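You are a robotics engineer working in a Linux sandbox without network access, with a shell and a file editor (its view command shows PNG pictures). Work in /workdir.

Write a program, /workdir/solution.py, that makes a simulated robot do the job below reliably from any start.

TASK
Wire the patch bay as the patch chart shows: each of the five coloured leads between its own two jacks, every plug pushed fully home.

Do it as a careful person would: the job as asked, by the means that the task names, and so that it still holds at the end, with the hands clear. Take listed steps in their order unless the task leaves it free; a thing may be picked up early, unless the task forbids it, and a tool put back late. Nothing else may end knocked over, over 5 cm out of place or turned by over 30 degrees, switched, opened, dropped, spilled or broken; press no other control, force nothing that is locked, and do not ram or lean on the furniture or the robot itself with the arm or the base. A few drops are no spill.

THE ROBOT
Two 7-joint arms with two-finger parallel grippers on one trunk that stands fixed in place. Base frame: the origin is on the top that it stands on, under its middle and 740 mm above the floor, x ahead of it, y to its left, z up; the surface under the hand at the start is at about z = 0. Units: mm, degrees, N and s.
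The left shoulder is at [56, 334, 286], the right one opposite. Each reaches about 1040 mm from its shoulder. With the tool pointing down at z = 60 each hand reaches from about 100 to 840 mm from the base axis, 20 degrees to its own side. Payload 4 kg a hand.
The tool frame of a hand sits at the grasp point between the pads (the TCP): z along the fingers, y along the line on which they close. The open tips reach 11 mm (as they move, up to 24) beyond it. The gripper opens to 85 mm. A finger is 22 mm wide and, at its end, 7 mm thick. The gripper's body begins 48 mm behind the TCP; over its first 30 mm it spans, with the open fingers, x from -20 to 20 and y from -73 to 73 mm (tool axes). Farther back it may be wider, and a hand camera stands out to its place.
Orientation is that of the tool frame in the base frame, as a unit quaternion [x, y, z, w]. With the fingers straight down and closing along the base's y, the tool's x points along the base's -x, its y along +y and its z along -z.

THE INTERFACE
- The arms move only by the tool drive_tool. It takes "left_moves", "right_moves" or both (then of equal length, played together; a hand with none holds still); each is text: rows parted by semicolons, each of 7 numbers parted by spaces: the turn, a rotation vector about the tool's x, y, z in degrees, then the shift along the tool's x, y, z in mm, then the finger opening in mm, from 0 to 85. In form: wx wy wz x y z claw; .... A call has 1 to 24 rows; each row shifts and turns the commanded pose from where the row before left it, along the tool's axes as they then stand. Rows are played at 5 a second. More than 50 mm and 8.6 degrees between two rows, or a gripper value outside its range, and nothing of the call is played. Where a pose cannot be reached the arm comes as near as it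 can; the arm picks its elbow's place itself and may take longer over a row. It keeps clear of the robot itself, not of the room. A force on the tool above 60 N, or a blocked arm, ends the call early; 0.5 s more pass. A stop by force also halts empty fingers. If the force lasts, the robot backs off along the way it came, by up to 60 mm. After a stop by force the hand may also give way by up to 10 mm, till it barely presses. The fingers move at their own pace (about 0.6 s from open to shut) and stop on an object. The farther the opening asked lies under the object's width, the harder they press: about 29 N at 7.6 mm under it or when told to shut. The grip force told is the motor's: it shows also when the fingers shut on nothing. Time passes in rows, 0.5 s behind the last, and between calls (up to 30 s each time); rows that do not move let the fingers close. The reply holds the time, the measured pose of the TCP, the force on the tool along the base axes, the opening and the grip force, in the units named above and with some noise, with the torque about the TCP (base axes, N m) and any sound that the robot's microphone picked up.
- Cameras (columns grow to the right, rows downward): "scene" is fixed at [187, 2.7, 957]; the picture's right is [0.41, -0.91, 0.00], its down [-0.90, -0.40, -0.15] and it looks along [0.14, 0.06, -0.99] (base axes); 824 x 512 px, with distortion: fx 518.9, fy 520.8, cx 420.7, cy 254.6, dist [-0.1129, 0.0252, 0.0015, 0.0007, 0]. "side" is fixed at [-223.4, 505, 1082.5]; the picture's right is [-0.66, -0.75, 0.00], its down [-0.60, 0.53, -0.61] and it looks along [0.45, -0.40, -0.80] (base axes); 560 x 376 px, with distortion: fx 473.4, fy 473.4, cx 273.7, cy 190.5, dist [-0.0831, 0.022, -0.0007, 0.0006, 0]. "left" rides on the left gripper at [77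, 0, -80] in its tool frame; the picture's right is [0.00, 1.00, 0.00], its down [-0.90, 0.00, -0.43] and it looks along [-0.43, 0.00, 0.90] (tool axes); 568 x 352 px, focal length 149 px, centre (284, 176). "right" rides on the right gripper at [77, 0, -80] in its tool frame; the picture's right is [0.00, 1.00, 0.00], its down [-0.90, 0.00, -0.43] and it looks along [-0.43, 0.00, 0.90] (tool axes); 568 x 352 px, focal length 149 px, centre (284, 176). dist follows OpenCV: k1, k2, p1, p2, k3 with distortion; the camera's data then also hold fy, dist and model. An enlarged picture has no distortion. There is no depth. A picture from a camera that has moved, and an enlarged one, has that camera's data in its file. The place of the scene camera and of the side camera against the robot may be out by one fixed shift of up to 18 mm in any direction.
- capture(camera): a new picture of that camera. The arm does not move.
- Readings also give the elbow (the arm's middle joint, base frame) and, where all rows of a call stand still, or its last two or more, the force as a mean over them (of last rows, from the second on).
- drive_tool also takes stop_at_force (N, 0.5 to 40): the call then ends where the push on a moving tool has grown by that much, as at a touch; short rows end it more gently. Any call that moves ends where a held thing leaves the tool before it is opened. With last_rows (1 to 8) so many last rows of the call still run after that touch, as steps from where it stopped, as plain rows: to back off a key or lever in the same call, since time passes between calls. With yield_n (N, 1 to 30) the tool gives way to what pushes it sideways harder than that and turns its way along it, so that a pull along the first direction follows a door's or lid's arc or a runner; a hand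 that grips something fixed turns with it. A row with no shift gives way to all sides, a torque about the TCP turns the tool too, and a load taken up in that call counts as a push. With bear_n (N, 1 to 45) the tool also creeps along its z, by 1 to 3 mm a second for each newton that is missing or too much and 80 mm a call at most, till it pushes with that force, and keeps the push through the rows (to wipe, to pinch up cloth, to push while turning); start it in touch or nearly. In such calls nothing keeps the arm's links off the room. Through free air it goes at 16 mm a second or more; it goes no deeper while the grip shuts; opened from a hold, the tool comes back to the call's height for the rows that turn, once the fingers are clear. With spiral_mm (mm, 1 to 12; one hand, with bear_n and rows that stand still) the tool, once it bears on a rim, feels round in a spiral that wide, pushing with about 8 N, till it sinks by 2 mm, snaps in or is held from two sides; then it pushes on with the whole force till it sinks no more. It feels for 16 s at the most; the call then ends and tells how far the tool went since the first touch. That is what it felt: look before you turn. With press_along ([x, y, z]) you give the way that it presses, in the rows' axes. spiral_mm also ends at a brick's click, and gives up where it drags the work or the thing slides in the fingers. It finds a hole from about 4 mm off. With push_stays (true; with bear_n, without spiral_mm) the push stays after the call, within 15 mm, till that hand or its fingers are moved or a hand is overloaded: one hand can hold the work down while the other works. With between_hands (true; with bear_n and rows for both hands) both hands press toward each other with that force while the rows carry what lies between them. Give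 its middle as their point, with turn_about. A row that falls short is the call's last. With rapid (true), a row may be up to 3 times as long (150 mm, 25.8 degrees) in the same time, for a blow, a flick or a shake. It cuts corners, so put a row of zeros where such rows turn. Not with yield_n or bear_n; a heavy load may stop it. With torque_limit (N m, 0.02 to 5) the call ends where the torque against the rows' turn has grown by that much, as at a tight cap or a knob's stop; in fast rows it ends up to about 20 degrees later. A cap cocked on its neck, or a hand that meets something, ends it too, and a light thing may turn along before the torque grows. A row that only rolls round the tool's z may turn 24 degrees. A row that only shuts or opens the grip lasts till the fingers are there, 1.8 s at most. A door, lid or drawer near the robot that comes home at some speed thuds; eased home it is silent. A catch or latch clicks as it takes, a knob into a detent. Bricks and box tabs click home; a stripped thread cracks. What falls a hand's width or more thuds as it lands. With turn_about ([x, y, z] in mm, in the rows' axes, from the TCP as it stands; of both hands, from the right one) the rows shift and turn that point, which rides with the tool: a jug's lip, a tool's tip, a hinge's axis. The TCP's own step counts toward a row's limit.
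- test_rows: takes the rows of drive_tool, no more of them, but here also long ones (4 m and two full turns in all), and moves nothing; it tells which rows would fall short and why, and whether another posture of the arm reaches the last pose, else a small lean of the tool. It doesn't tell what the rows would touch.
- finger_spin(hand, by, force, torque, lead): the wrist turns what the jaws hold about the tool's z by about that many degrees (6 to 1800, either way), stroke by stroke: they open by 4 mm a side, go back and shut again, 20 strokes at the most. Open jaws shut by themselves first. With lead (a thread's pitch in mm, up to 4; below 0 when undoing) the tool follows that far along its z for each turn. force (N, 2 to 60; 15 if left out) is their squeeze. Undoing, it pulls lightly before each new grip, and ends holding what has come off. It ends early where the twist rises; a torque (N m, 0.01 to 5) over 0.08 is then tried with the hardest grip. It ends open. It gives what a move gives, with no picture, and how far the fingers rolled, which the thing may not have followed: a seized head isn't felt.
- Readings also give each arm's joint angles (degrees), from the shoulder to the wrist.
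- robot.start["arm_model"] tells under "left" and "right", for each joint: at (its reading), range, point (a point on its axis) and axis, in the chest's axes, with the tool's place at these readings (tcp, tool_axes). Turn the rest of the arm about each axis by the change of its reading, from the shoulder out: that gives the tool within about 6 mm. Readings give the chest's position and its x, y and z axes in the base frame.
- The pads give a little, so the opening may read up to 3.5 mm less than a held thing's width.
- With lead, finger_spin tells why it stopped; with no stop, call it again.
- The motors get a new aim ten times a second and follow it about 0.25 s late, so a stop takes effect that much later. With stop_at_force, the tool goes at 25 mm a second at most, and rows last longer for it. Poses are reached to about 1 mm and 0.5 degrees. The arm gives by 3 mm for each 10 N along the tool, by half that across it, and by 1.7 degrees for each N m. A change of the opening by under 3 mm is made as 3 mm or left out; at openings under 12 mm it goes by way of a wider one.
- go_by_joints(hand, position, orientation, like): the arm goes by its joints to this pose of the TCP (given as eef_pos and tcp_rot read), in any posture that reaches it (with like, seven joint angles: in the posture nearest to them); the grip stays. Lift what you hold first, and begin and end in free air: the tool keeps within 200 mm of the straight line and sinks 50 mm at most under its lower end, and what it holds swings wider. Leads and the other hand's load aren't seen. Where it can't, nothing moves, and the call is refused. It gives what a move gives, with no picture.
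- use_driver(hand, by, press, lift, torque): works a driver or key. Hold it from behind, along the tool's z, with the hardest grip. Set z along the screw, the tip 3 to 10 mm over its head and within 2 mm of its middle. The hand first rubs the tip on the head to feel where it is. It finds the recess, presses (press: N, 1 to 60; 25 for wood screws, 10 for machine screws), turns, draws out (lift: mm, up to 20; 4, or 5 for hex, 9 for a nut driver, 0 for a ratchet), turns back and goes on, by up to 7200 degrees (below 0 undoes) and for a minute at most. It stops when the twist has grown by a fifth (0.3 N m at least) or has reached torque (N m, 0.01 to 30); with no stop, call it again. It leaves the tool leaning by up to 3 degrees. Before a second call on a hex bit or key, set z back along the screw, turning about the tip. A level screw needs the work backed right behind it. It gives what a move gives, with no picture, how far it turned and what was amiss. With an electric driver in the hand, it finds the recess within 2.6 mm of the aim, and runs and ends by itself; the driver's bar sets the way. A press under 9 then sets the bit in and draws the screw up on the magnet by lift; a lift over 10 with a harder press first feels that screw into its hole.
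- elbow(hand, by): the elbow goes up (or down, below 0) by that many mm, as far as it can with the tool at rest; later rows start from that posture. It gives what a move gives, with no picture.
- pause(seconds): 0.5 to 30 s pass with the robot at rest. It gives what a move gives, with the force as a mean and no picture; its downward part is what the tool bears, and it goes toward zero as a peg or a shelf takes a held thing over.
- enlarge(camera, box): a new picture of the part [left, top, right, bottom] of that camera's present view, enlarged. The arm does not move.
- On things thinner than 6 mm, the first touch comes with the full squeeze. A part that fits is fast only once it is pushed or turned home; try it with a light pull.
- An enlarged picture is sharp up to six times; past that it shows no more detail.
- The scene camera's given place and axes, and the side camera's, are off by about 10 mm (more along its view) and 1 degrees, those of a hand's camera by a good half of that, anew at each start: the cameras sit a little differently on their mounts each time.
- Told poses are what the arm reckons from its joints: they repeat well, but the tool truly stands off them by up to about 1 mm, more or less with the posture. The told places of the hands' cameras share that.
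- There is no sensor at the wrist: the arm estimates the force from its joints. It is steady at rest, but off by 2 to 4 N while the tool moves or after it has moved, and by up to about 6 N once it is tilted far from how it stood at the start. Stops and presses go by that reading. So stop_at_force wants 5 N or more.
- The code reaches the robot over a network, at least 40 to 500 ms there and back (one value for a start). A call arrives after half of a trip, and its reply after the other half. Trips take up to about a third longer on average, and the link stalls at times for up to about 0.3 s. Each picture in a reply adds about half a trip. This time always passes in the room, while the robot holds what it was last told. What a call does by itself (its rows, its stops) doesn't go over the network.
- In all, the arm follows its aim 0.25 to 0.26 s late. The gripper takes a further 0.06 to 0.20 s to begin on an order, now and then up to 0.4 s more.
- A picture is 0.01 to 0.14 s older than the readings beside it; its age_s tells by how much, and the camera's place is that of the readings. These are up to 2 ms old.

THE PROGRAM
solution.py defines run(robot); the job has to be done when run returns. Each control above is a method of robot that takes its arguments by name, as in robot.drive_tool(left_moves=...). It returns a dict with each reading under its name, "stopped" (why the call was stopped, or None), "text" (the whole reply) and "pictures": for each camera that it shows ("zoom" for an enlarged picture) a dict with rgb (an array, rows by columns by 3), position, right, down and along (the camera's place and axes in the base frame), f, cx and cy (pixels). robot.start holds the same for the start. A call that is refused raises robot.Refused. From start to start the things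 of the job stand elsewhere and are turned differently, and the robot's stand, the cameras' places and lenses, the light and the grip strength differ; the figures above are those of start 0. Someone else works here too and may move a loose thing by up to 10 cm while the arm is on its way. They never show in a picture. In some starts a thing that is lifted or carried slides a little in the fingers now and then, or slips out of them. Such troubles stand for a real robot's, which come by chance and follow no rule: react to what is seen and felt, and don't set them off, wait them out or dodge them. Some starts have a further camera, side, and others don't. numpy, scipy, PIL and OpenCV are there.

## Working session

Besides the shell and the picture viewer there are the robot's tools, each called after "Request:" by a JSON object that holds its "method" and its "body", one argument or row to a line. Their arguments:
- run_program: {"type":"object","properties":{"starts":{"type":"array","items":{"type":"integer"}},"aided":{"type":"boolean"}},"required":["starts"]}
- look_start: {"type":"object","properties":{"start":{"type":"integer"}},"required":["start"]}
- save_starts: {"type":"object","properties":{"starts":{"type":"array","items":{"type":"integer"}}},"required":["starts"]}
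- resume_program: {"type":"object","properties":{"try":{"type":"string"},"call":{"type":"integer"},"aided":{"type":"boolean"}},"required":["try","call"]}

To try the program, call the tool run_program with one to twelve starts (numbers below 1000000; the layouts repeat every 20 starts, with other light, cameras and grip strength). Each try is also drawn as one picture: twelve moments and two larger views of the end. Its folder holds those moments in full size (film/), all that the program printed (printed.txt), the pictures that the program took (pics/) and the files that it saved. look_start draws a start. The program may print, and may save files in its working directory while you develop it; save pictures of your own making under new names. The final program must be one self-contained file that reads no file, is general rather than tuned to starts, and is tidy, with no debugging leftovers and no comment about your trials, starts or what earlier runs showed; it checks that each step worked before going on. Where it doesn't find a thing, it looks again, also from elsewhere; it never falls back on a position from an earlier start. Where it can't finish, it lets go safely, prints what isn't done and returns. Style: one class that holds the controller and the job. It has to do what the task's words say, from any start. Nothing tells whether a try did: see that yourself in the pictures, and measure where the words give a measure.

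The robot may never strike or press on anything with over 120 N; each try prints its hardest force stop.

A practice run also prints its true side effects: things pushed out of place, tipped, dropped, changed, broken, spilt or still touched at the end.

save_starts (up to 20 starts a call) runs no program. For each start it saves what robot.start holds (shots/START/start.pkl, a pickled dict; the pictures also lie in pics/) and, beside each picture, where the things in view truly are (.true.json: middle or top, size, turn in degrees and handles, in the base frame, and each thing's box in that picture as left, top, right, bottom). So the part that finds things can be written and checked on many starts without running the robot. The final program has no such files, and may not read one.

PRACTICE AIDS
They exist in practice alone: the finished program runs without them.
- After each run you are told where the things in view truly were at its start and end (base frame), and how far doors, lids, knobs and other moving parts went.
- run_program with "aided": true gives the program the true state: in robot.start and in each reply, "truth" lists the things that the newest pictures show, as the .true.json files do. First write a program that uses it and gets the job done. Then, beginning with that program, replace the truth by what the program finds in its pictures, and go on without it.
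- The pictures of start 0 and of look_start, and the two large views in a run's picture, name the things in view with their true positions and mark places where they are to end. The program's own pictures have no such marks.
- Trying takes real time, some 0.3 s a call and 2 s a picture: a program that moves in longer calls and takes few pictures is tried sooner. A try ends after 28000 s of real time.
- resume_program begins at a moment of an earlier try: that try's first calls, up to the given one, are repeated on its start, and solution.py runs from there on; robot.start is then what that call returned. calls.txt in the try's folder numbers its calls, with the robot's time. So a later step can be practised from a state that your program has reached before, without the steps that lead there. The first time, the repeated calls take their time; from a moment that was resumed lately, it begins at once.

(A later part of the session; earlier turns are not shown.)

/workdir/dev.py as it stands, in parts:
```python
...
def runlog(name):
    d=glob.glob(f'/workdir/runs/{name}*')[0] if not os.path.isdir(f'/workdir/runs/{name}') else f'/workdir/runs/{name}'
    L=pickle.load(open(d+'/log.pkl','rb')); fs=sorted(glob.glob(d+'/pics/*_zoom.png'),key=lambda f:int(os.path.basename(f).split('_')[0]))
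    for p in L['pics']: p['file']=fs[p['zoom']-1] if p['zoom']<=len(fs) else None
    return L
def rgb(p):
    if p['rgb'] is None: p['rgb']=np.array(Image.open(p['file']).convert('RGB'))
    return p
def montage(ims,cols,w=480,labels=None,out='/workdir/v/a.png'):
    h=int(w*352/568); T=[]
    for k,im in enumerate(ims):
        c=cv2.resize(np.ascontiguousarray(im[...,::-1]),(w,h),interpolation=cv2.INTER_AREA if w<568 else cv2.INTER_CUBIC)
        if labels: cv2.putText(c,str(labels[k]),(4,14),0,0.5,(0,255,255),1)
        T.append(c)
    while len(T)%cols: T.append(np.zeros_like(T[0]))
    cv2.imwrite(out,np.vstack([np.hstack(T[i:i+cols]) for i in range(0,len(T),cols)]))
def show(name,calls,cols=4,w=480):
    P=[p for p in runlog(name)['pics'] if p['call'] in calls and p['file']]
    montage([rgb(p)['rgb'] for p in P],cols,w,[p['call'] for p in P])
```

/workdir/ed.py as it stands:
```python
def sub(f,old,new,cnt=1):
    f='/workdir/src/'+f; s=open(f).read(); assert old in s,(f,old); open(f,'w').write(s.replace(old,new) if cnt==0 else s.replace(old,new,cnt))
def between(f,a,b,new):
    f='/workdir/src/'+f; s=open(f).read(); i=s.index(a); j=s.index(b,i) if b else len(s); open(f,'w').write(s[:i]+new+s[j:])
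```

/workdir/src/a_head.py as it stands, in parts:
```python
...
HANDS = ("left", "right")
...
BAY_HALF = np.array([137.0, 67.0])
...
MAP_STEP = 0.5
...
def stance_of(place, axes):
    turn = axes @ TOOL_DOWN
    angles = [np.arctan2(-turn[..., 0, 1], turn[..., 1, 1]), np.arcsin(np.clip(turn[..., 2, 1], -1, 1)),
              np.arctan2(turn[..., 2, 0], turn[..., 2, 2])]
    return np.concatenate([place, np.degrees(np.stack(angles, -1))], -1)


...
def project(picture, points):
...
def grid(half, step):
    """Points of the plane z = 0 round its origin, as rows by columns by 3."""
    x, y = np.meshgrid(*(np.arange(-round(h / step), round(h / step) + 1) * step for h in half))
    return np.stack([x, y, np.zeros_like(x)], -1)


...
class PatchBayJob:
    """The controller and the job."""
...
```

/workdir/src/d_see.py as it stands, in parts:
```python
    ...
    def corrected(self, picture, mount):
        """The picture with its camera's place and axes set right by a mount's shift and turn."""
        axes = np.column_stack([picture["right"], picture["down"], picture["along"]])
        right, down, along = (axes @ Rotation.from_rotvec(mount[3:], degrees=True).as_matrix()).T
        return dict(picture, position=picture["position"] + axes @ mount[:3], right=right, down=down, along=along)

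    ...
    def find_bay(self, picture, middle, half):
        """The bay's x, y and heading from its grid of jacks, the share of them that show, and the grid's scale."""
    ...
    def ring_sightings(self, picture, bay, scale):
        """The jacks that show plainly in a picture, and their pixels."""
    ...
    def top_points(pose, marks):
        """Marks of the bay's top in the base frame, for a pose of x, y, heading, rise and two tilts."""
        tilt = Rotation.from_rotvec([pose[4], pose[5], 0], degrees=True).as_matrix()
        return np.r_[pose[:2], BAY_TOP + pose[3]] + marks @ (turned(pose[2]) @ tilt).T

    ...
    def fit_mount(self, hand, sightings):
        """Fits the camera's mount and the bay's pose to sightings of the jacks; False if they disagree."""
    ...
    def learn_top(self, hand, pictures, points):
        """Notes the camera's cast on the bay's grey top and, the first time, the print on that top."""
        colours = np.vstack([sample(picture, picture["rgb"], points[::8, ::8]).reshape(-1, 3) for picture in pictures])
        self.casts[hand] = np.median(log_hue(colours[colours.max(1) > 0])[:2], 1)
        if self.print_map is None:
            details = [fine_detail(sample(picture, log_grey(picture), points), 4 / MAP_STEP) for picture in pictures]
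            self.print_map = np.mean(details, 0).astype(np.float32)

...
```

```bash
cd /workdir && cat runs/014_start0/printed.txt | cut -c1-260
```

```text
[14 t42 r47] calib left True res 0.3073540808144344 [2.99, 4.81, -11.85, -0.05, 0.22, -0.34] [299.9  33.6 -91. ]
[31 t92 r103] calib right True res 1.156124137375948 [-4.89, -3.16, -3.66, -0.35, -0.13, 1.18] [302.3  33.2 -92. ]
[38 t103 r122] survey right [223.2 -44.5] True g[24,137,8,1,2] g[25,98,8,1,4] b[247,-19,8,-90,-2] b[287,-20,7,-91,1] y[130,-157,8,-48,4] y[161,-130,8,-52,2]
[43 t115 r134] survey right [-225.6  -36.1] True g[26,99,7,1,1] g[26,144,8,1,2] b[249,-12,8,-90,-2] b[288,-14,7,-91,1] w[-82,-134,7,-107,0] w[-120,-122,7,-107,1] r[-308,-27,9,-89,7] r[-268,-27,11,-89,12] y[131,-151,8,-48,4] y[162,-124,8,-52,2]
[43 t115 r134] PLACE green
[44 t126 r146]  take left jack 3 cost 1.4 angle 45.0 roll 0.0 head -91>-92 top 197 swing 
[58 t152 r179]   hold [ 0.7  0.6  0.2  4.1 -0.6] 1.30 tilt 4.3 true 4 dcentre [ 0.2  0.9 -0.3]
[59 t152 r181]   lined up 3 [299.8  34.1 -91.2] [0.81, 0.92]
[63 t161 r197]   push [ 1.  -0.7 17.6] [-0.4, 1.0, 12.3]
[72 t173 r225] survey left [27.6 84.3] True g[25,81,31,38,-38] b[250,-15,8,-90,-2] b[290,-17,7,-91,1] w[-83,-135,7,-107,0] w[-120,-122,7,-108,1] r[-307,-24,9,-90,7] r[-267,-25,11,-90,12] y[161,-130,7,-51,0] y[131,-156,7,-49,1]
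[72 t173 r225] PLACE green
[72 t173 r226]  take left jack 8 cost 2.2 angle 45.0 roll -60.0 head -7>29 top 197  
[78 t194 r246]   BAY False [0. 0. 0.] 0.25
[84 t210 r276]   hold [ 2.3 -1.1  2.8 -0.7  1.2] 1.58 tilt 1.4 true 1 dcentre [-0.7 -0.3  0.3]
[85 t210 r278]   lined up 8 [299.3  33.  -91.3] [0.66, 0.89]
[90 t219 r297]   PUSH FAILED [ 0.  11.5  0.5] [1.7, 4.3, -0.1]
[92 t222 r304]   hold [ 2.3 -0.9  2.5  0.4 -0.7] 1.57 tilt 2.2 true 3 dcentre [-0.4 -0.2  0.2]
[93 t222 r306]   lined up 8 [299.4  33.1 -91.3] [0.73, 0.9]
[97 t229 r320]   push [ 1.  0. 13.] [0.6, 4.0, 9.8]
[99 t233 r325] PLACE blue
[102 t244 r340]  take right jack 7 cost 4.8 angle 45.0 roll 0.0 head 178>179 top 270 swing 
[110 t263 r358]   BAY True [ 6.9 -2.4 -0.8] 0.63
[116 t275 r384]   hold [ 1.7 -2.   2.3  0.5  0.2] 1.81 tilt 0.5 true 1 dcentre [-0.6 -1.7  0.4]
[117 t275 r388]   lined up 7 [299.2  34.1 -91.7] [0.7, 0.83]
[122 t284 r404]   PUSH FAILED [0.  9.7 6.5] [-0.9, -3.5, 2.8]
[124 t286 r409]   hold [ 0.7 -2.   2.1 -0.9 -0.4] 1.75 tilt 1.2 true 2 dcentre [-0.6 -1.7  1.4]
[125 t286 r412]   lined up 7 [299.2  33.9 -91.6] [0.73, 0.84]
[130 t294 r431]   PUSH FAILED [0.  8.7 8.7] [0.0, -5.5, 5.4]
[132 t296 r439]   hold [ 0.3 -1.8  1.4  0.1  0.7] 1.83 tilt 1.9 true 1 dcentre [-0.7 -2.5  0.5]
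[133 t296 r441]   lined up 7 [299.3  33.9 -91.6] [0.74, 0.84]
[144 t311 r473]   ENTER [-2.5  2.5] [-0.7, 1.2, -0.4]
[147 t315 r485]   PUSH FAILED [0.  9.2 8.6] [-4.3, 0.3, 6.6]
[152 t326 r510]   LAID DOWN True [129.6 135.3 -26.3]
[155 t331 r517]   REGRIP [-3.2  0.  22.8 45.   0. ]
[159 t339 r535]   hold [ 2.2 -1.7  2.6 -5.9  1.2] 1.72 tilt 6.0 true 8 dcentre [-3.3 -1.4  4.9]
[160 t339 r537]   lined up 7 [299.3  34.3 -91.6] [0.78, 0.85]
[168 t350 r561]   ENTER [-3. -0.] [1.0, -2.0, 0.2]
[171 t354 r568]   PUSH FAILED [ 0.  12.2  6.1] [1.6, -4.2, 4.8]
[173 t356 r575]   hold [ 2.4 -1.3  2.6 -5.3  0.5] 1.71 tilt 1.0 true 2 dcentre [-2.5 -1.8  4.6]
[175 t356 r583]   lined up 7 [297.6  33.9 -90. ] [0.77, 0.83]
[190 t379 r622]   ENTER MISSED [0.0, -0.2, 0.0]
[192 t381 r627]   hold [ 2.1 -1.2  3.  -4.4  0.4] 1.64 tilt 1.0 true 2 dcentre [-3.  -1.4  5.6]
[193 t381 r629]   lined up 7 [297.7  33.9 -89.9] [0.75, 0.82]
[204 t397 r659]   ENTER [-2.5  2.5] [0.0, 1.2, 0.5]
[207 t400 r667]   PUSH FAILED [ 0.  16.   8.4] [1.7, 0.6, 5.3]
[212 t412 r689]   LAID DOWN True [137.1 134.2 -23.1]
[212 t412 r689]   REGRIP None
[220 t421 r700]   BAY True [4.7 2.8 1. ] 0.29
[220 t421 r702] survey right [142.1 127. ] True b[123,124,11,170,12] b[80,110,7,44,1] w[-85,-134,7,-110,0] w[-122,-119,7,-110,1] r[-305,-15,9,-92,7] r[-265,-17,11,-92,12] y[155,-134,7,-53,0] y[127,-164,7,-52,1]
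[220 t421 r702] PLACE blue
[220 t421 r704]  take right jack 7 cost 3.6 angle 55.0 roll 0.0 head 81>166 top 270 swing 
[227 t432 r713]   BAY True [-4.   1.   0.3] 0.67
[234 t446 r734]   hold [ 1.3 -2.1  0.9  3.9  1.2] 1.73 tilt 4.0 true 5 dcentre [ 0.3 -2.2  0.3]
[235 t446 r736]   lined up 7 [296.9  34.1 -88.5] [0.69, 0.84]
[240 t454 r753]   PUSH FAILED [ 0.  10.5  8.4] [-0.2, -4.6, 6.0]
[242 t456 r761]   hold [ 1.2 -1.8  0.5  3.   0.7] 1.66 tilt 1.0 true 2 dcentre [-0.1 -1.8  0.6]
[243 t456 r763]   lined up 7 [297.1  34.7 -88.5] [0.67, 0.83]
[248 t465 r777]   PUSH FAILED [ 0.  10.2  7.4] [0.4, -3.6, 5.5]
[250 t467 r783]   hold [ 1.1 -1.9  0.7  1.3  0.2] 1.53 tilt 1.5 true 2 dcentre [-0.4 -1.4  0.2]
[251 t467 r785]   lined up 7 [297.2  34.8 -88.4] [0.71, 0.83]
[262 t481 r812]   ENTER [-2.5  2.5] [-1.4, 2.0, 0.8]
[264 t484 r820]   PUSH FAILED [ 0.   6.3 -4.7] [-4.6, -0.1, -4.7]
[266 t492 r835]   LAID DOWN False [-61.1 -39.3  50.8]
[275 t503 r852] survey right [-62.1 -40.8] True b[-80,86,30,52,-36] b[-58,-23,87,-15,-87] w[-127,-117,7,-113,0] w[-89,-126,7,-111,-1] r[-308,-8,9,-93,7] r[-268,-10,11,-93,12] y[151,-133,7,-54,0] y[122,-162,7,-52,1]
[275 t503 r852] PLACE blue
[275 t503 r853]  take right jack 7 cost 2.7 angle 45.0 roll 90.0 head 167>167 top 270  
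[287 t525 r878]   hold [-3.3 -1.5  3.8 -5.   0.8] 1.75 tilt 4.9 true 7 dcentre [-2.8 -1.4  4.2]
[288 t525 r881]   lined up 7 [297.5  34.2 -88.2] [0.74, 0.83]
[296 t537 r899]   ENTER [-3. -0.] [0.1, -4.4, 1.1]
[299 t540 r907]   PUSH FAILED [ 0.  14.1  3.8] [-0.9, -5.9, 3.0]
[301 t542 r914]   hold [-0.5 -2.  -0.6 -4.7  0.8] 1.75 tilt 0.1 true 1 dcentre [-0.7 -1.6  0.1]
[302 t542 r916]   lined up 7 [297.7  34.2 -87.8] [0.72, 0.83]
[317 t561 r954]   ENTER MISSED [0.1, 0.3, -1.2]
[319 t563 r960]   hold [-0.7 -1.6 -0.2 -5.1  1.1] 1.76 tilt 0.6 true 2 dcentre [-0.3 -2.1  0.6]
[320 t563 r963]   lined up 7 [298.   34.4 -87.7] [0.75, 0.82]
[322 t568 r972]   ENTER [2.5 2.5] [2.2, -0.3, 1.3]
[325 t572 r981]   PUSH FAILED [ 0.  15.4  4.2] [2.7, 0.2, 2.2]
[330 t583 r1005]   LAID DOWN True [ -7.8 170.6 -28.9]
[333 t587 r1011]   REGRIP [-3.2  0.  22.8 45.   0. ]
[337 t596 r1029]   hold [-0.6 -1.8  0.4 -4.7  1.7] 1.75 tilt 4.5 true 5 dcentre [-2.4 -1.7  2.9]
[339 t596 r1036]   lined up 7 [296.4  34.2 -86. ] [0.78, 0.84]
[344 t609 r1053]   PUSH FAILED [ 0.  17.7  8.5] [1.6, -2.3, 6.9]
[346 t611 r1059]   hold [-1.  -1.6  0.4 -5.6  0.8] 1.76 tilt 1.3 true 3 dcentre [-2.3 -1.4  3.1]
[347 t611 r1062]   lined up 7 [296.5  34.  -84.8] [0.76, 0.84]
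[352 t619 r1076]   ENTER [0.  2.5] [1.9, -0.1, 0.9]
[355 t623 r1085]   PUSH FAILED [ 0.  17.5  5.6] [1.8, -0.6, 5.8]
[357 t625 r1093]   hold [-2.3 -1.8  2.6 -5.3  1. ] 1.71 tilt 0.3 true 2 dcentre [-3.3 -2.   4.7]
[358 t625 r1095]   lined up 7 [296.3  33.2 -83.7] [0.73, 0.85]
[369 t640 r1128]   ENTER [-2.5  2.5] [1.8, 0.8, -1.1]
[372 t644 r1136]   PUSH FAILED [ 0.  16.1  7.8] [1.9, 0.0, 5.1]
[377 t655 r1158]   LAID DOWN True [-75.6 140.1 -24.1]
[380 t660 r1166]   REGRIP [-3.2  0.  22.8 45.   0. ]
[384 t668 r1184]   hold [ 1.1 -1.6  2.7 -6.8  1. ] 1.77 tilt 6.9 true 8 dcentre [-1.6 -1.8  2.5]
[386 t668 r1192]   lined up 7 [295.5  33.3 -82.1] [0.74, 0.84]
[391 t678 r1214]   PUSH FAILED [ 0.  13.7  4.1] [1.1, -2.7, 2.9]
[393 t680 r1219]   hold [ 0.2 -1.6  3.1 -7.9  0.6] 1.71 tilt 0.9 true 2 dcentre [-1.9 -1.4  2.9]
[394 t680 r1221]   lined up 7 [295.9  33.4 -81.4] [0.72, 0.85]
[399 t689 r1236]   PUSH FAILED [ 0.  12.1  5.9] [2.2, -3.9, 4.8]
[401 t691 r1244]   hold [ 0.6 -2.2  2.3 -9.4  0.3] 1.68 tilt 1.1 true 2 dcentre [-1.9 -1.8  2. ]
[402 t691 r1247]   lined up 7 [295.5  33.4 -80.6] [0.72, 0.84]
[413 t706 r1275]   ENTER [-2.5  2.5] [-3.0, 0.0, 0.6]
[415 t709 r1281]   push [ 1.  -0.6 11.2] [-3.1, -0.1, 7.0]
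[422 t718 r1301] survey right [-60.1 -16.7] True b[-79,87,30,57,-37] w[-105,-123,9,-120,5] w[-145,-107,10,-128,10] r[-268,31,7,-102,-1] r[-307,39,8,-104,-3] y[99,-173,7,-62,0] y[133,-153,7,-61,0]
[422 t718 r1301] PLACE blue
[422 t718 r1303]  take right jack 2 cost 2.7 angle 45.0 roll -6.0 head -20>-6 top 270  
[435 t750 r1339]   hold [ 0.3 -3.1 -0.9  2.1 -0.2] 1.75 tilt 2.3 true 3 dcentre [ 1.  -2.2 -0.6]
[436 t750 r1342]   lined up 2 [298.   34.2 -80.9] [0.61, 0.67]
[440 t758 r1358]   push [ 1.  -0.9 10.1] [-1.3, 1.2, 7.9]
[442 t762 r1363] PLACE white
[442 t762 r1367]  take right jack None cost 3.3 angle 110.0 roll -6.0 head 150>211 top 58 swing [-194.3 -102.4]
[456 t786 r1392]   LAID DOWN True [-195.9  -99.9  -25.3]
[459 t791 r1398]   REGRIP [ 0.9  0.  22.2 66.   0. ]
[463 t799 r1418]   hold [-1.8 -0.7  2.5 -1.3  0.8] 1.46 tilt 1.4 true 1 dcentre [-2.2 -0.5  3. ]
[464 t799 r1421]   lined up 11 [297.3  34.9 -80.1] [0.28, 0.72]
[473 t811 r1450]   ENTER MISSED [1.5, -0.8, 0.2]
[475 t812 r1457]   hold [ 1.  -1.2 -0.8 -0.8  0.9] 1.36 tilt 0.6 true 2 dcentre [ 0.8 -1.5  0.2]
[476 t812 r1459]   lined up 11 [297.8  35.1 -80.4] [0.28, 0.62]
[481 t820 r1480]   ENTER [-0.   2.5] [2.3, 3.5, 1.6]
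[483 t823 r1493]   push [ 1.  -0.5 16.9] [3.0, 4.4, 10.6]
[493 t836 r1519]   BAY True [ 4.6  1.  -2.5] 0.56
[493 t836 r1522] survey right [ -30.8 -100.8] True r[-268,13,7,-100,-1] r[-307,20,8,-102,-3] y[109,-176,7,-57,1] y[143,-154,7,-57,-1]
[493 t836 r1522] PLACE white
[498 t846 r1532] survey right [ 1.3 -0.8] True r[-266,12,7,-100,-1] r[-305,19,8,-102,-3] y[143,-154,7,-58,1] y[109,-176,7,-57,1]
[503 t852 r1544] survey right [ 43.2 128.2] True r[-264,11,7,-100,-1] r[-303,17,8,-102,-3] y[109,-175,7,-58,-1] y[141,-152,8,-60,-3]
[508 t863 r1560] survey right [  -1.1 -150.5] True w[-105,-110,7,111,0] r[-269,13,7,-100,-1] r[-308,19,8,-102,-3] y[109,-176,7,-58,1] y[142,-154,7,-58,1]
[508 t863 r1562]  take right jack None cost 3.4 angle 70.0 roll 0.0 head 28>148 top 57  [ -15.4 -196.6]
[521 t894 r1607]   LAID DOWN True [  28.1 -173.8  -25.3]
[524 t899 r1619]   REGRIP [-3.2  0.  22.8 45.   0. ]
[528 t909 r1648]   hold [ 9.1 -2.   6.3  0.2  2.9] 1.75 tilt 2.8 true 2 dcentre [ 1.9 -2.4 -1.6]
[529 t909 r1651]   lined up 1 [302.5  37.3 -83.4] [0.49, 0.74]
[533 t917 r1673]   push [ 1.  -0.3 10.7] [0.0, 0.6, 7.1]
[535 t920 r1683] PLACE red
[538 t930 r1695]  take left jack 0 cost 3.4 angle 45.0 roll 0.0 head 175>67 top 270 swing 
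[545 t942 r1710]   BAY True [-4.5 -4.2  1.6] 0.30
[552 t961 r1741]   hold [-0.5 -1.2 -0.6 -0.  -0.8] 1.53 tilt 0.9 true 2 dcentre [ 0.1 -1.1  0.4]
[553 t961 r1745]   lined up 0 [300.4  35.9 -82.2] [0.35, 0.58]
[557 t969 r1767]   PUSH FAILED [ 0.   5.5 -2.4] [-1.2, 5.5, -2.4]
[559 t971 r1777]   hold [-0.5 -1.1 -0.6  1.9 -1.4] 1.57 tilt 2.3 true 3 dcentre [-0.9 -1.2  0.3]
[560 t971 r1779]   lined up 0 [301.4  37.  -81.8] [0.37, 0.62]
[564 t979 r1800]   push [ 1.  -0.6 15. ] [-3.7, 4.9, 9.9]
[571 t989 r1823] survey left [-235.1   19.4] True r[-161,48,31,150,-38] y[106,-177,7,-60,1] y[141,-157,7,-59,1]
[571 t989 r1823] PLACE red
[571 t989 r1824]  take left jack 10 cost 4.0 angle 55.0 roll -6.0 head 73>-156 top 270  
[577 t1002 r1838]   BAY False [0. 0. 0.] 0.13
[584 t1023 r1882]   hold [ 1.4  0.3 -1.6 -2.7 -0. ] 1.58 tilt 3.0 true 3 dcentre [0.1 0.7 0. ]
[585 t1023 r1885]   lined up 10 [302.8  38.3 -81.4] [0.49, 0.76]
[589 t1031 r1912]   push [ 1.  -0.  20.3] [-0.2, 2.8, 13.5]
[591 t1036 r1922] PLACE yellow
[591 t1036 r1927]  take left jack 5 cost 5.8 angle 55.0 roll 0.0 head -141>39 top 270  
[597 t1046 r1944]   BAY False [0. 0. 0.] 0.11
[604 t1065 r1995]   hold [  2.8  -1.8  -7.3 -30.4   1.9] 0.85 tilt 30.7 true 104 dcentre [-4.7 -1.4 -1.7]
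[607 t1068 r2005]   hold [ 9.2 -1.1 -0.7  2.2  4.2] 0.91 tilt 32.8 true 135 dcentre [6.4 0.3 2.3]
[610 t1071 r2015]   hold [-1.  -1.1 -0.3  0.4 -1.6] 0.87 tilt 6.1 true 102 dcentre [-4.8 -1.6  1.9]
[611 t1071 r2018]   lined up 5 [303.1  37.7 -81. ] [0.26, 0.82]
[616 t1080 r2036]   push [ 0.  -1.3 19.7] [-0.5, 2.4, 12.8]
[623 t1091 r2059] survey left [121.7 -84.7] True y[192,-107,8,-32,2]
[623 t1091 r2059] PLACE yellow
[623 t1091 r2061]  take left jack 6 cost 4.7 angle 66.0 roll 0.0 head -113>69 top 261  
[629 t1102 r2076]   BAY False [0. 0. 0.] 0.10
[636 t1121 r2118]   hold [-0.3 -1.2  0.1  5.5  0.3] 1.42 tilt 5.3 true 8 dcentre [ 0.3 -0.9  1.4]
[637 t1121 r2121]   lined up 6 [303.   38.7 -81.5] [0.36, 0.73]
[645 t1133 r2153]   ENTER [-3.  0.] [-4.2, 0.9, 0.5]
[647 t1136 r2165]   PUSH FAILED [0.  5.6 0. ] [-3.9, 4.0, 0.0]
[649 t1138 r2174]   hold [-0.2 -1.2 -0.2  4.8 -0.4] 1.51 tilt 0.7 true 1 dcentre [-0.3 -0.8  1.3]
[650 t1138 r2177]   lined up 6 [303.2  38.3 -81.6] [0.34, 0.7]
[665 t1157 r2227]   ENTER MISSED [0.4, 1.9, -1.2]
[667 t1159 r2235]   hold [-0.7 -1.1 -0.5  4.6  0. ] 1.49 tilt 0.7 true 2 dcentre [-0.5 -1.1  1.3]
[668 t1159 r2238]   lined up 6 [303.2  38.2 -81.6] [0.34, 0.7]
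[680 t1174 r2283]   ENTER MISSED [-1.0, 2.0, -1.4]
[684 t1186 r2314]   LAID DOWN True [  69.8 -151.1  -26.1]
[687 t1190 r2325]   REGRIP [ 0.9  0.  22.2 66.   0. ]
[690 t1197 r2344]   hold [-0.1 -1.5  0.2  0.5 -0.4] 1.58 tilt 0.9 true 2 dcentre [-0.8 -1.6  0.8]
[691 t1197 r2349]   lined up 6 [302.3  38.3 -81.6] [0.3, 0.68]
[699 t1209 r2380]   ENTER [-3.  0.] [-2.7, 2.2, 0.0]
[702 t1212 r2392]   PUSH FAILED [0.  8.  5.3] [-2.3, 5.5, 2.2]
[704 t1214 r2400]   hold [-0.4 -1.2 -0.5  1.8 -1.1] 1.61 tilt 1.3 true 2 dcentre [ 0.1 -1.3 -0.4]
[705 t1214 r2403]   lined up 6 [302.7  38.5 -81.5] [0.31, 0.68]
[709 t1222 r2423]   push [ 1.  -1.1 18.1] [-3.0, -0.9, 9.6]
[725 t1263 r2467] END seated 10 places 12
```

View /workdir/runs/014_start0/film.png

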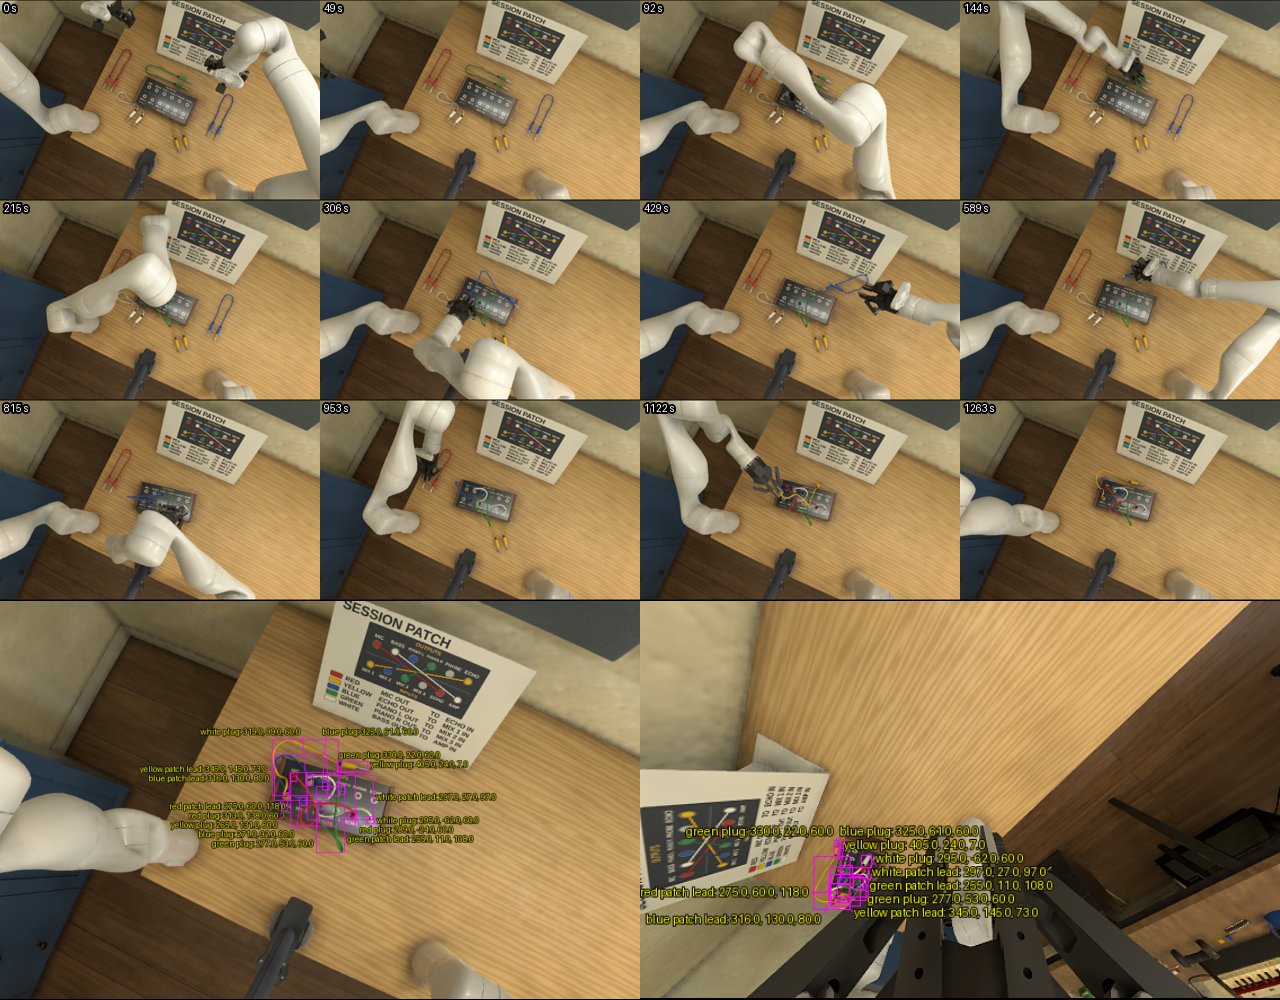

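```bash
cd /workdir && sed -n 112,135p runs/014_start0/calls.txt | cut -c1-300; ls runs/014_start0 runs/014_start0/pics | head -30; python -c "
from dev import *
show('014_start0',[116,117,124,125,132,133,159,160,234,235,287,288])"
```

```text
112 266.6 s drive_tool
113 268.0 s drive_tool
114 269.5 s drive_tool
115 274.8 s drive_tool
116 274.9 s enlarge
117 276.5 s enlarge
118 278.0 s drive_tool
119 279.8 s drive_tool
120 281.9 s drive_tool
121 282.9 s drive_tool
122 283.8 s drive_tool
123 285.8 s drive_tool
124 285.9 s enlarge
125 287.1 s enlarge
126 288.7 s drive_tool
127 290.3 s drive_tool
128 292.5 s drive_tool
129 293.5 s drive_tool
130 294.2 s drive_tool
131 296.2 s drive_tool
132 296.3 s enlarge
133 297.4 s enlarge
134 299.1 s drive_tool
135 300.9 s drive_tool
runs/014_start0:
calls.txt
film
film.png
log.pkl
pics
printed.txt
solution.py

runs/014_start0/pics:
000_left.json
000_left.png
000_right.json
000_right.png
000_scene.json
000_scene.png
000_side.json
000_side.png
004_zoom.json
004_zoom.png
007_zoom.json
007_zoom.png
010_zoom.json
010_zoom.png
012_zoom.json
012_zoom.png
016_zoom.json
016_zoom.png
019_zoom.json
019_zoom.png
```

View /workdir/v/a.png

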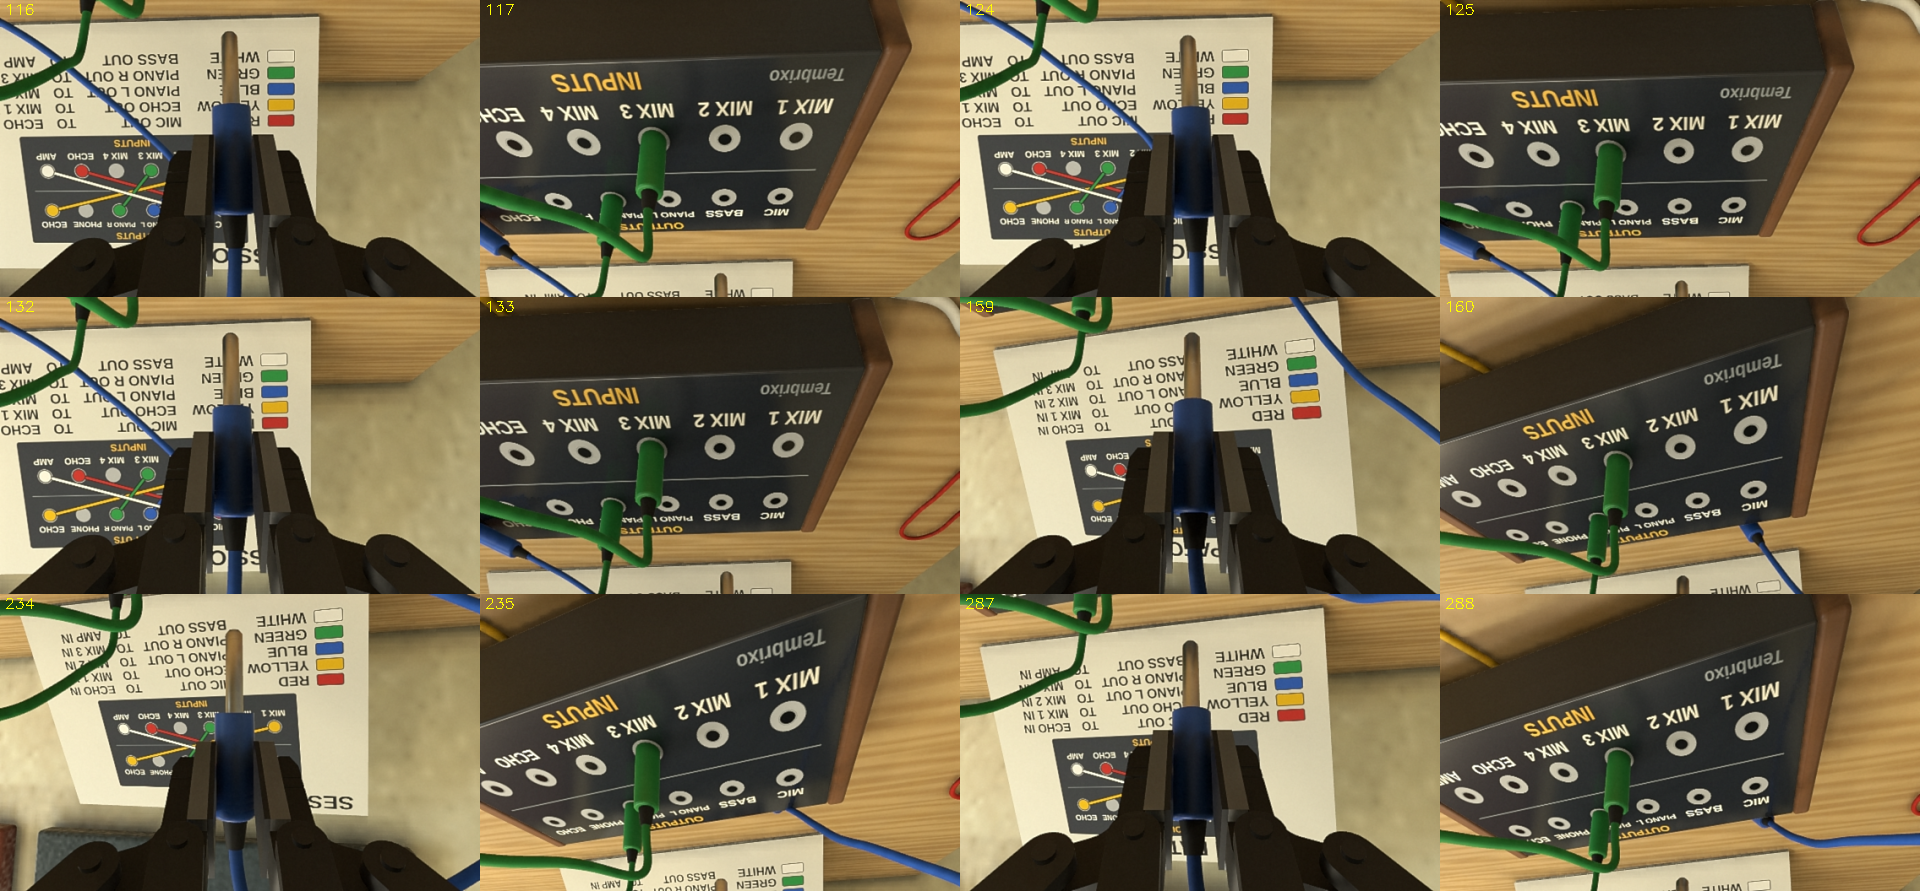

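```bash
cd /workdir && cat > t_cal2.py <<'E'
from dev import *
name=sys.argv[1]
L=runlog(name); J=PatchBayJob(types.SimpleNamespace(start=L['start']))
st=pickle.loads(L['states'][min(L['states'])])
ims=[];lab=[]
for hand in HANDS:
    P=[p for p in L['pics'] if p['hand']==hand and p['cast'] is None]
    S=[]
    for p in P:
        rgb(p); bay,share,scale=J.find_bay(p,p['bay'][:2],(130,130)); m,px=J.ring_sightings(p,bay,scale)
        tb=[(t['centre'],t['yaw'],t.get('tilt')) for t in p['truth'] or [] if t['name']=='patch bay']
        print(hand,p['call'],'age',p.get('age_s'),stance_of(*p['tool']).round(0),bay,round(share,2),scale,len(m),'f',round(p['f']),tb)
        if len(m)>=6: S.append((p,m,px))
        im=p['rgb'].copy()
        for q in px: cv2.circle(im,tuple(np.rint(q).astype(int)),2,(255,0,0),-1)
        ims.append(im); lab.append(p['call'])
    J.bay=bay
    def misfit(x,S):
        return np.r_[np.concatenate([(project(J.corrected(p,x[:6]),J.top_points(x[6:],m))-px).ravel() for p,m,px in S]),x[:3]/6,x[3:6],x[9]/.5,x[10:]/.3]
    fit=least_squares(misfit,np.r_[np.zeros(6),bay,np.zeros(3)],loss='soft_l1',args=(S,))
    print(fit.x)
    for p,m,px in S:
        r=project(J.corrected(p,fit.x[:6]),J.top_points(fit.x[6:],m))-px
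        print('   ',p['call'],'mean',r.mean(0),'sd',r.std(0))
montage(ims,4,480,lab)
E
python t_cal2.py 014_start0; python t_cal2.py 014_start3 | tail -32; python t_cal2.py 014_start0 >/dev/null
```

```text
left 3 age 0.019 [ 378.   44.  263. -180.   -0.   -0.] [300.5  30.5 -92. ] 0.99 0.96 12 f 455 [([301.0, 33.0, 28.0], -91.0, 0)]
left 5 age 0.038 [304.  23. 222. -68.   0. -30.] [302.  35. -92.] 0.9 0.96 10 f 283 [([301.0, 33.0, 28.0], -91.0, 0)]
left 7 age 0.018 [169. -20. 225.  23.  -0.  20.] [299.   36.5 -90.5] 0.94 0.96 11 f 369 [([301.0, 33.0, 28.0], -91.0, 0)]
left 9 age 0.025 [300.  75. 216.  90.   0. -40.] [296.   32.  -90.5] 0.78 0.96 7 f 294 [([301.0, 33.0, 28.0], -91.0, 0)]
left 12 age 0.04 [ 366.  200.  182. -113.    0.   35.] [303.5  32.  -90.5] 0.98 0.96 12 f 307 [([301.0, 33.0, 28.0], -91.0, 0)]
left 14 age 0.036 [ 295.   31.  221. -180.   -0.  -30.] [300.5  30.5 -90.5] 0.98 0.96 12 f 340 [([301.0, 33.0, 28.0], -91.0, 0)]
[  2.99   4.81 -11.85  -0.05   0.22  -0.34 299.89  33.55 -91.04   0.58  -0.06  -0.21]
    3 mean [-0.13  0.23] sd [0.11 0.18]
    5 mean [ 0.05 -0.04] sd [0.04 0.1 ]
    7 mean [-0.07  0.  ] sd [0.1  0.19]
    9 mean [ 0.02 -0.44] sd [0.06 0.32]
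    12 mean [ 0.29 -0.07] sd [0.05 0.13]
    14 mean [-0.03 -0.  ] sd [0.07 0.09]
right 18 age 0.029 [262. -34. 262.  60.  -0.  -0.] [302.89  30.55 -90.5 ] 0.99 1.0 12 f 280 [([301.0, 33.0, 28.0], -91.0, 0)]
right 21 age 0.025 [ 296.   25.  221. -143.    0.  -30.] [302.89  38.05 -90.5 ] 0.98 1.0 11 f 291 [([301.0, 33.0, 28.0], -91.0, 0)]
right 24 age 0.051 [215. 154. 224. -53.  -0.  20.] [298.39  33.55 -90.5 ] 0.96 1.0 11 f 294 [([301.0, 33.0, 28.0], -91.0, 0)]
right 26 age 0.052 [336.  28. 217.  -8.  -0. -40.] [298.39  30.55 -90.5 ] 0.99 1.0 12 f 334 [([301.0, 33.0, 28.0], -91.0, 0)]
right 29 age 0.038 [456. -60. 180. 150.   0.  35.] [305.89  35.05 -90.5 ] 0.97 1.0 12 f 372 []
right 31 age 0.035 [307.  43. 221.  83.  -0. -30.] [304.39  -8.45 -90.5 ] 0.8 1.0 9 f 283 [([301.0, 33.0, 28.0], -91.0, 0)]
[ -4.89  -3.16  -3.66  -0.35  -0.13   1.18 302.33  33.21 -91.95  -0.35  -0.13  -0.2 ]
    18 mean [0.61 0.21] sd [0.27 0.12]
    21 mean [-0.2   0.48] sd [0.73 0.21]
    24 mean [-0.19 -0.63] sd [0.09 0.41]
    26 mean [0.84 0.47] sd [0.77 0.41]
    29 mean [-0.23  0.2 ] sd [0.2  0.22]
    31 mean [ -6.28 -57.52] sd [ 6.25 24.27]
left 7 age 0.136 [116. -18. 224.  22.  -1.  20.] [242.75  54.5  -83.  ] 0.91 1.0 11 f 412 [([238.0, 43.0, 27.0], -83.0, 0)]
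left 9 age 0.141 [242.  62. 221.  90.   0. -30.] [235.25  15.5  -83.  ] 0.79 0.96 9 f 283 [([238.0, 43.0, 27.0], -83.0, 0)]
left 12 age 0.125 [ 305.  186.  181. -112.    0.   35.] [244.25  30.5  -83.  ] 0.99 1.04 12 f 313 [([238.0, 43.0, 27.0], -83.0, 0)]
left 16 age 0.109 [ 236.   31.  221. -180.    0.  -30.] [229.25  33.5  -83.  ] 0.96 1.0 12 f 339 [([238.0, 43.0, 27.0], -83.0, 0)]
left 18 age 0.113 [175.  88. 263. -45.  -0.  -0.] [251.75  44.   -83.  ] 0.98 1.0 12 f 285 [([238.0, 43.0, 27.0], -83.0, 0)]
left 20 age 0.128 [260.  47. 221.  23.   0. -30.] [244.25  54.5  -83.  ] 0.86 1.0 10 f 323 [([238.0, 43.0, 27.0], -83.0, 0)]
left 24 age 0.111 [245. -89. 225.  91.  -0.  20.] [229.25  51.5  -83.  ] 0.96 1.0 11 f 283 [([238.0, 43.0, 27.0], -83.0, 0)]
left 27 age 0.109 [ 216.   16.  217. -112.    0.  -40.] [244.25  29.   -81.5 ] 0.85 0.96 9 f 298 [([238.0, 43.0, 27.0], -83.0, 0)]
[  8.17   5.47   4.34  -0.31  -0.02   0.57 239.25  42.81 -83.21  -0.71  -0.     0.04]
    3 mean [-0.65 -0.26] sd [0.15 0.18]
    5 mean [ 0.08 -0.37] sd [0.19 0.17]
    7 mean [ 0.33 -0.22] sd [0.13 0.1 ]
    9 mean [-11.   -58.75] sd [ 7.3  26.17]
    12 mean [0.6  0.01] sd [0.11 0.09]
    16 mean [0.02 1.07] sd [0.33 0.21]
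    18 mean [-0.2   0.32] sd [0.18 0.16]
    20 mean [0.38 0.21] sd [0.28 0.21]
    24 mean [0.61 0.25] sd [0.11 0.13]
    27 mean [0.09 0.23] sd [0.26 0.05]
right 31 age 0.128 [262. -32. 265. 105.  -1.   0.] [237.56  36.87 -83.  ] 0.95 0.96 11 f 279 [([238.0, 43.0, 27.0], -83.0, 0)]
right 33 age 0.109 [ 231.   30.  221. -143.    0.  -30.] [240.56  42.87 -83.  ] 0.94 1.0 12 f 294 [([238.0, 43.0, 27.0], -83.0, 0)]
right 36 age 0.116 [ 230.   31.  260. -143.    0.  -29.] [242.06  44.37 -83.  ] 0.95 1.0 12 f 319 [([238.0, 43.0, 27.0], -83.0, 0)]
right 39 age 0.107 [251.  43. 221.  -7.   0. -30.] [236.06  44.37 -83.  ] 0.9 0.96 10 f 334 [([238.0, 43.0, 27.0], -83.0, 0)]
right 41 age 0.107 [216. 120. 263. -75.   0.   1.] [239.06  47.37 -83.  ] 0.98 0.96 12 f 276 [([238.0, 43.0, 27.0], -83.0, 0)]
right 44 age 0.136 [237.  56. 221. 105.   0. -30.] [237.56  38.37 -83.  ] 0.72 0.96 8 f 282 [([238.0, 43.0, 27.0], -83.0, 0)]
[  0.69   3.54  -4.29   1.13   0.5   -0.59 237.95  42.36 -82.41  -1.52   0.01   0.06]
    31 mean [ 0.09 -0.03] sd [0.09 0.1 ]
    33 mean [ 0.01 -0.15] sd [0.08 0.06]
    36 mean [-0.05  0.13] sd [0.07 0.09]
    39 mean [-0.2   0.15] sd [0.15 0.08]
    41 mean [ 0.1  -0.19] sd [0.12 0.11]
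    44 mean [0.16 0.17] sd [0.05 0.23]
```

View /workdir/v/a.png

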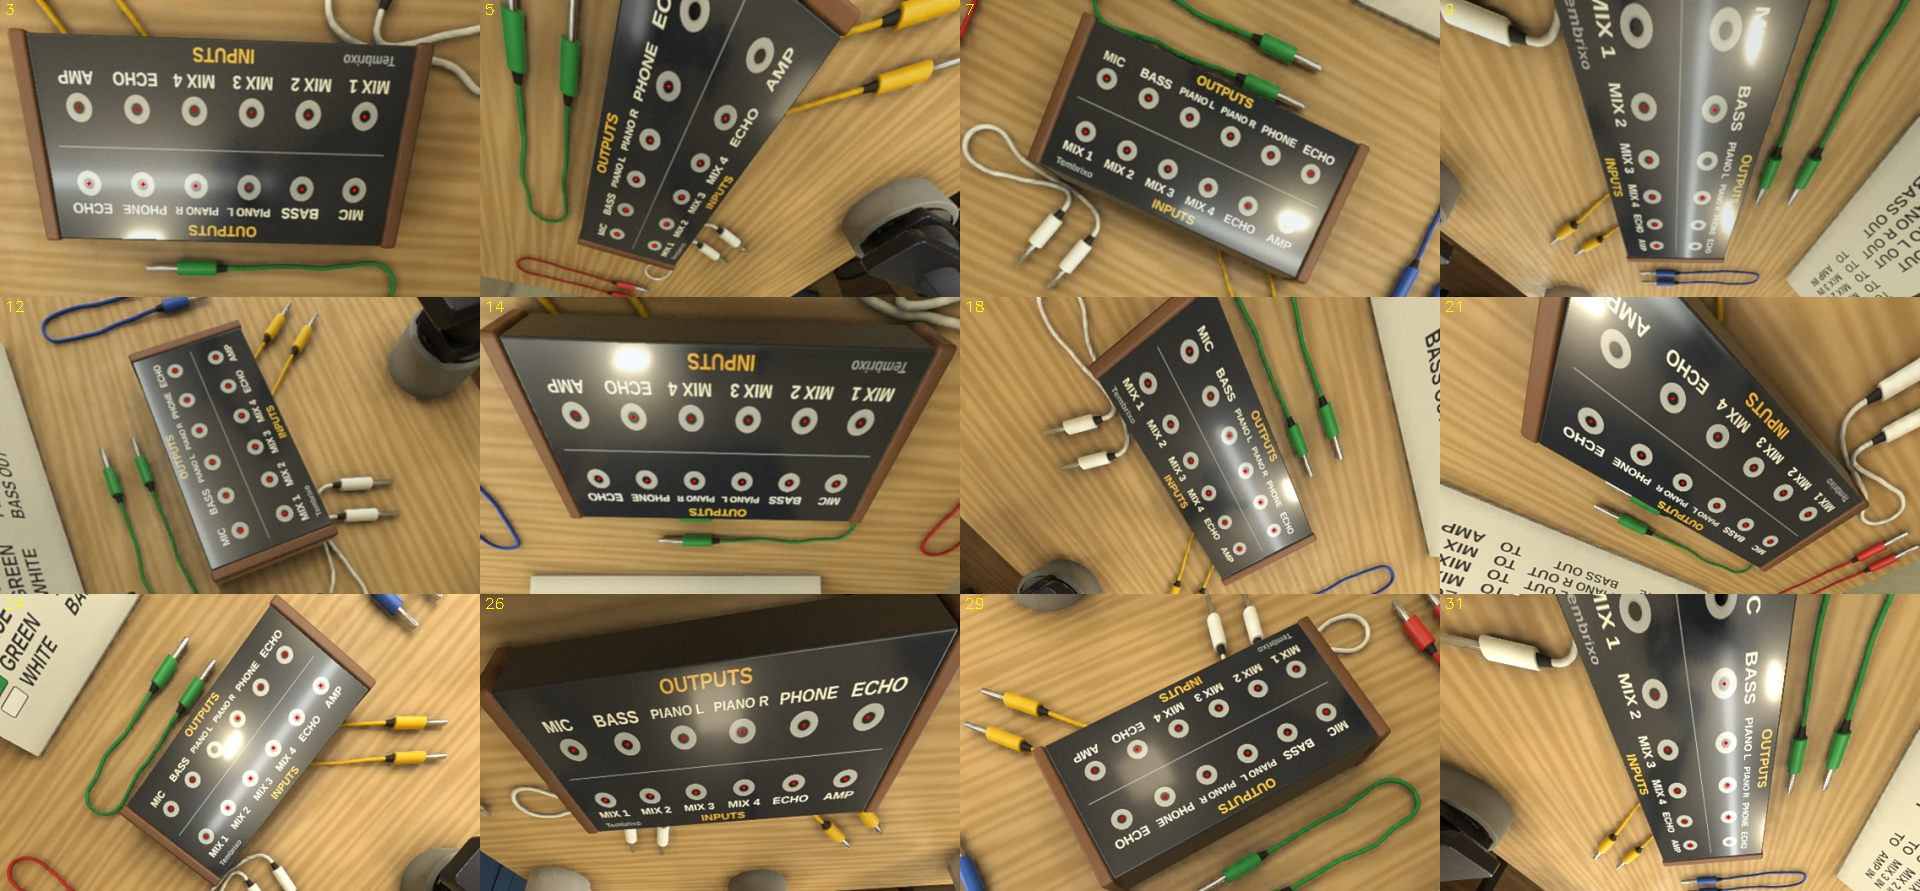

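```bash
cd /workdir && python - <<'E'
from ed import *
between('d_see.py','    def fit_mount(','    def learn_top(','''    def fit_mount(self, hand, sightings):
        """Fits the camera's mount and the bay's pose to sightings of the jacks; False if they disagree."""
        def misses(x):
            return [(project(self.corrected(picture, x[:6]), self.top_points(x[6:], marks)) - pixels).ravel()
                    for picture, marks, pixels in sightings]

        def misfit(x):
            return np.r_[np.concatenate(misses(x)), x[:3] / 20, x[3:6] / 3, x[9] / 1.5, x[10:] / 0.5]

        x = least_squares(misfit, np.r_[np.zeros(6), self.bay, np.zeros(3)], loss="soft_l1").x
        sightings = [(picture, *self.ring_sightings(self.corrected(picture, x[:6]), x[6:9], 1.0))
                     for picture, _, _ in sightings]
        x = least_squares(misfit, x, loss="soft_l1", f_scale=0.5).x
        self.last_quality = [np.abs(miss).mean() if len(miss) else 9 for miss in misses(x)]
        if any(len(miss) < 8 or np.abs(miss).mean() > 0.8 for miss in misses(x)):
            return False
        self.mounts[hand], self.bay = x[:6], x[6:9]
        pictures = [self.corrected(picture, x[:6]) for picture, _, _ in sightings]
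        self.learn_top(hand, pictures, self.top_points(x[6:], grid(BAY_HALF - [14, 3], MAP_STEP)))
        return True

''')
E
cat > t_cal3.py <<'E'
from dev import *
for name in sys.argv[1:]:
  L=runlog(name); J=PatchBayJob(types.SimpleNamespace(start=L['start']))
  for hand in HANDS:
    P=[p for p in L['pics'] if p['hand']==hand and p['cast'] is None]
    S=[]
    for p in P:
        rgb(p); bay,share,scale=J.find_bay(p,p['bay'][:2],(130,130)); m,px=J.ring_sightings(p,bay,scale); J.bay=bay
        if len(m)>=6: S.append((p,m,px))
        if len(S)>=6:
            ok=J.fit_mount(hand,S[-6:]); print(name,hand,ok,np.array(J.last_quality),J.mounts.get(hand),J.bay)
  pickle.dump((J.mounts,J.print_map),open(f'runs/{name}/cal.pkl','wb'))
E
python t_cal3.py 014_start0 014_start3
```

```text
014_start0 left True [0.2  0.05 0.09 0.25 0.23 0.06] [  3.09   5.51 -11.76   0.09   0.28  -0.51] [299.89  33.58 -90.87]
014_start0 right True [0.11 0.1  0.1  0.08 0.09 0.2 ] [-2.76 -3.04 -2.24 -0.25 -0.16  0.25] [302.02  33.67 -90.95]
014_start3 left True [0.24 0.22 0.1  0.35 0.51 0.35] [ 9.08  6.6   5.   -0.03 -0.17  0.46] [239.17  42.98 -83.15]
014_start3 left True [0.42 0.13 0.33 0.3  0.25 0.21] [ 8.61  5.48  4.65 -0.29  0.04  0.28] [239.09  42.81 -82.9 ]
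014_start3 left True [0.13 0.38 0.2  0.16 0.15 0.22] [ 8.41  5.66  4.9  -0.23  0.23  0.01] [239.07  42.69 -82.58]
014_start3 left True [0.44 0.2  0.15 0.15 0.17 0.17] [ 8.53  5.72  4.84 -0.24  0.24 -0.06] [239.07  42.74 -82.53]
014_start3 left True [0.2  0.18 0.21 0.13 0.09 0.27] [ 9.35  5.87  4.81 -0.21  0.07 -0.08] [239.05  42.86 -82.57]
014_start3 right True [0.09 0.1  0.07 0.13 0.09 0.17] [ 0.33  2.35 -4.18  0.96  0.73 -0.88] [237.99  42.37 -82.03]
```

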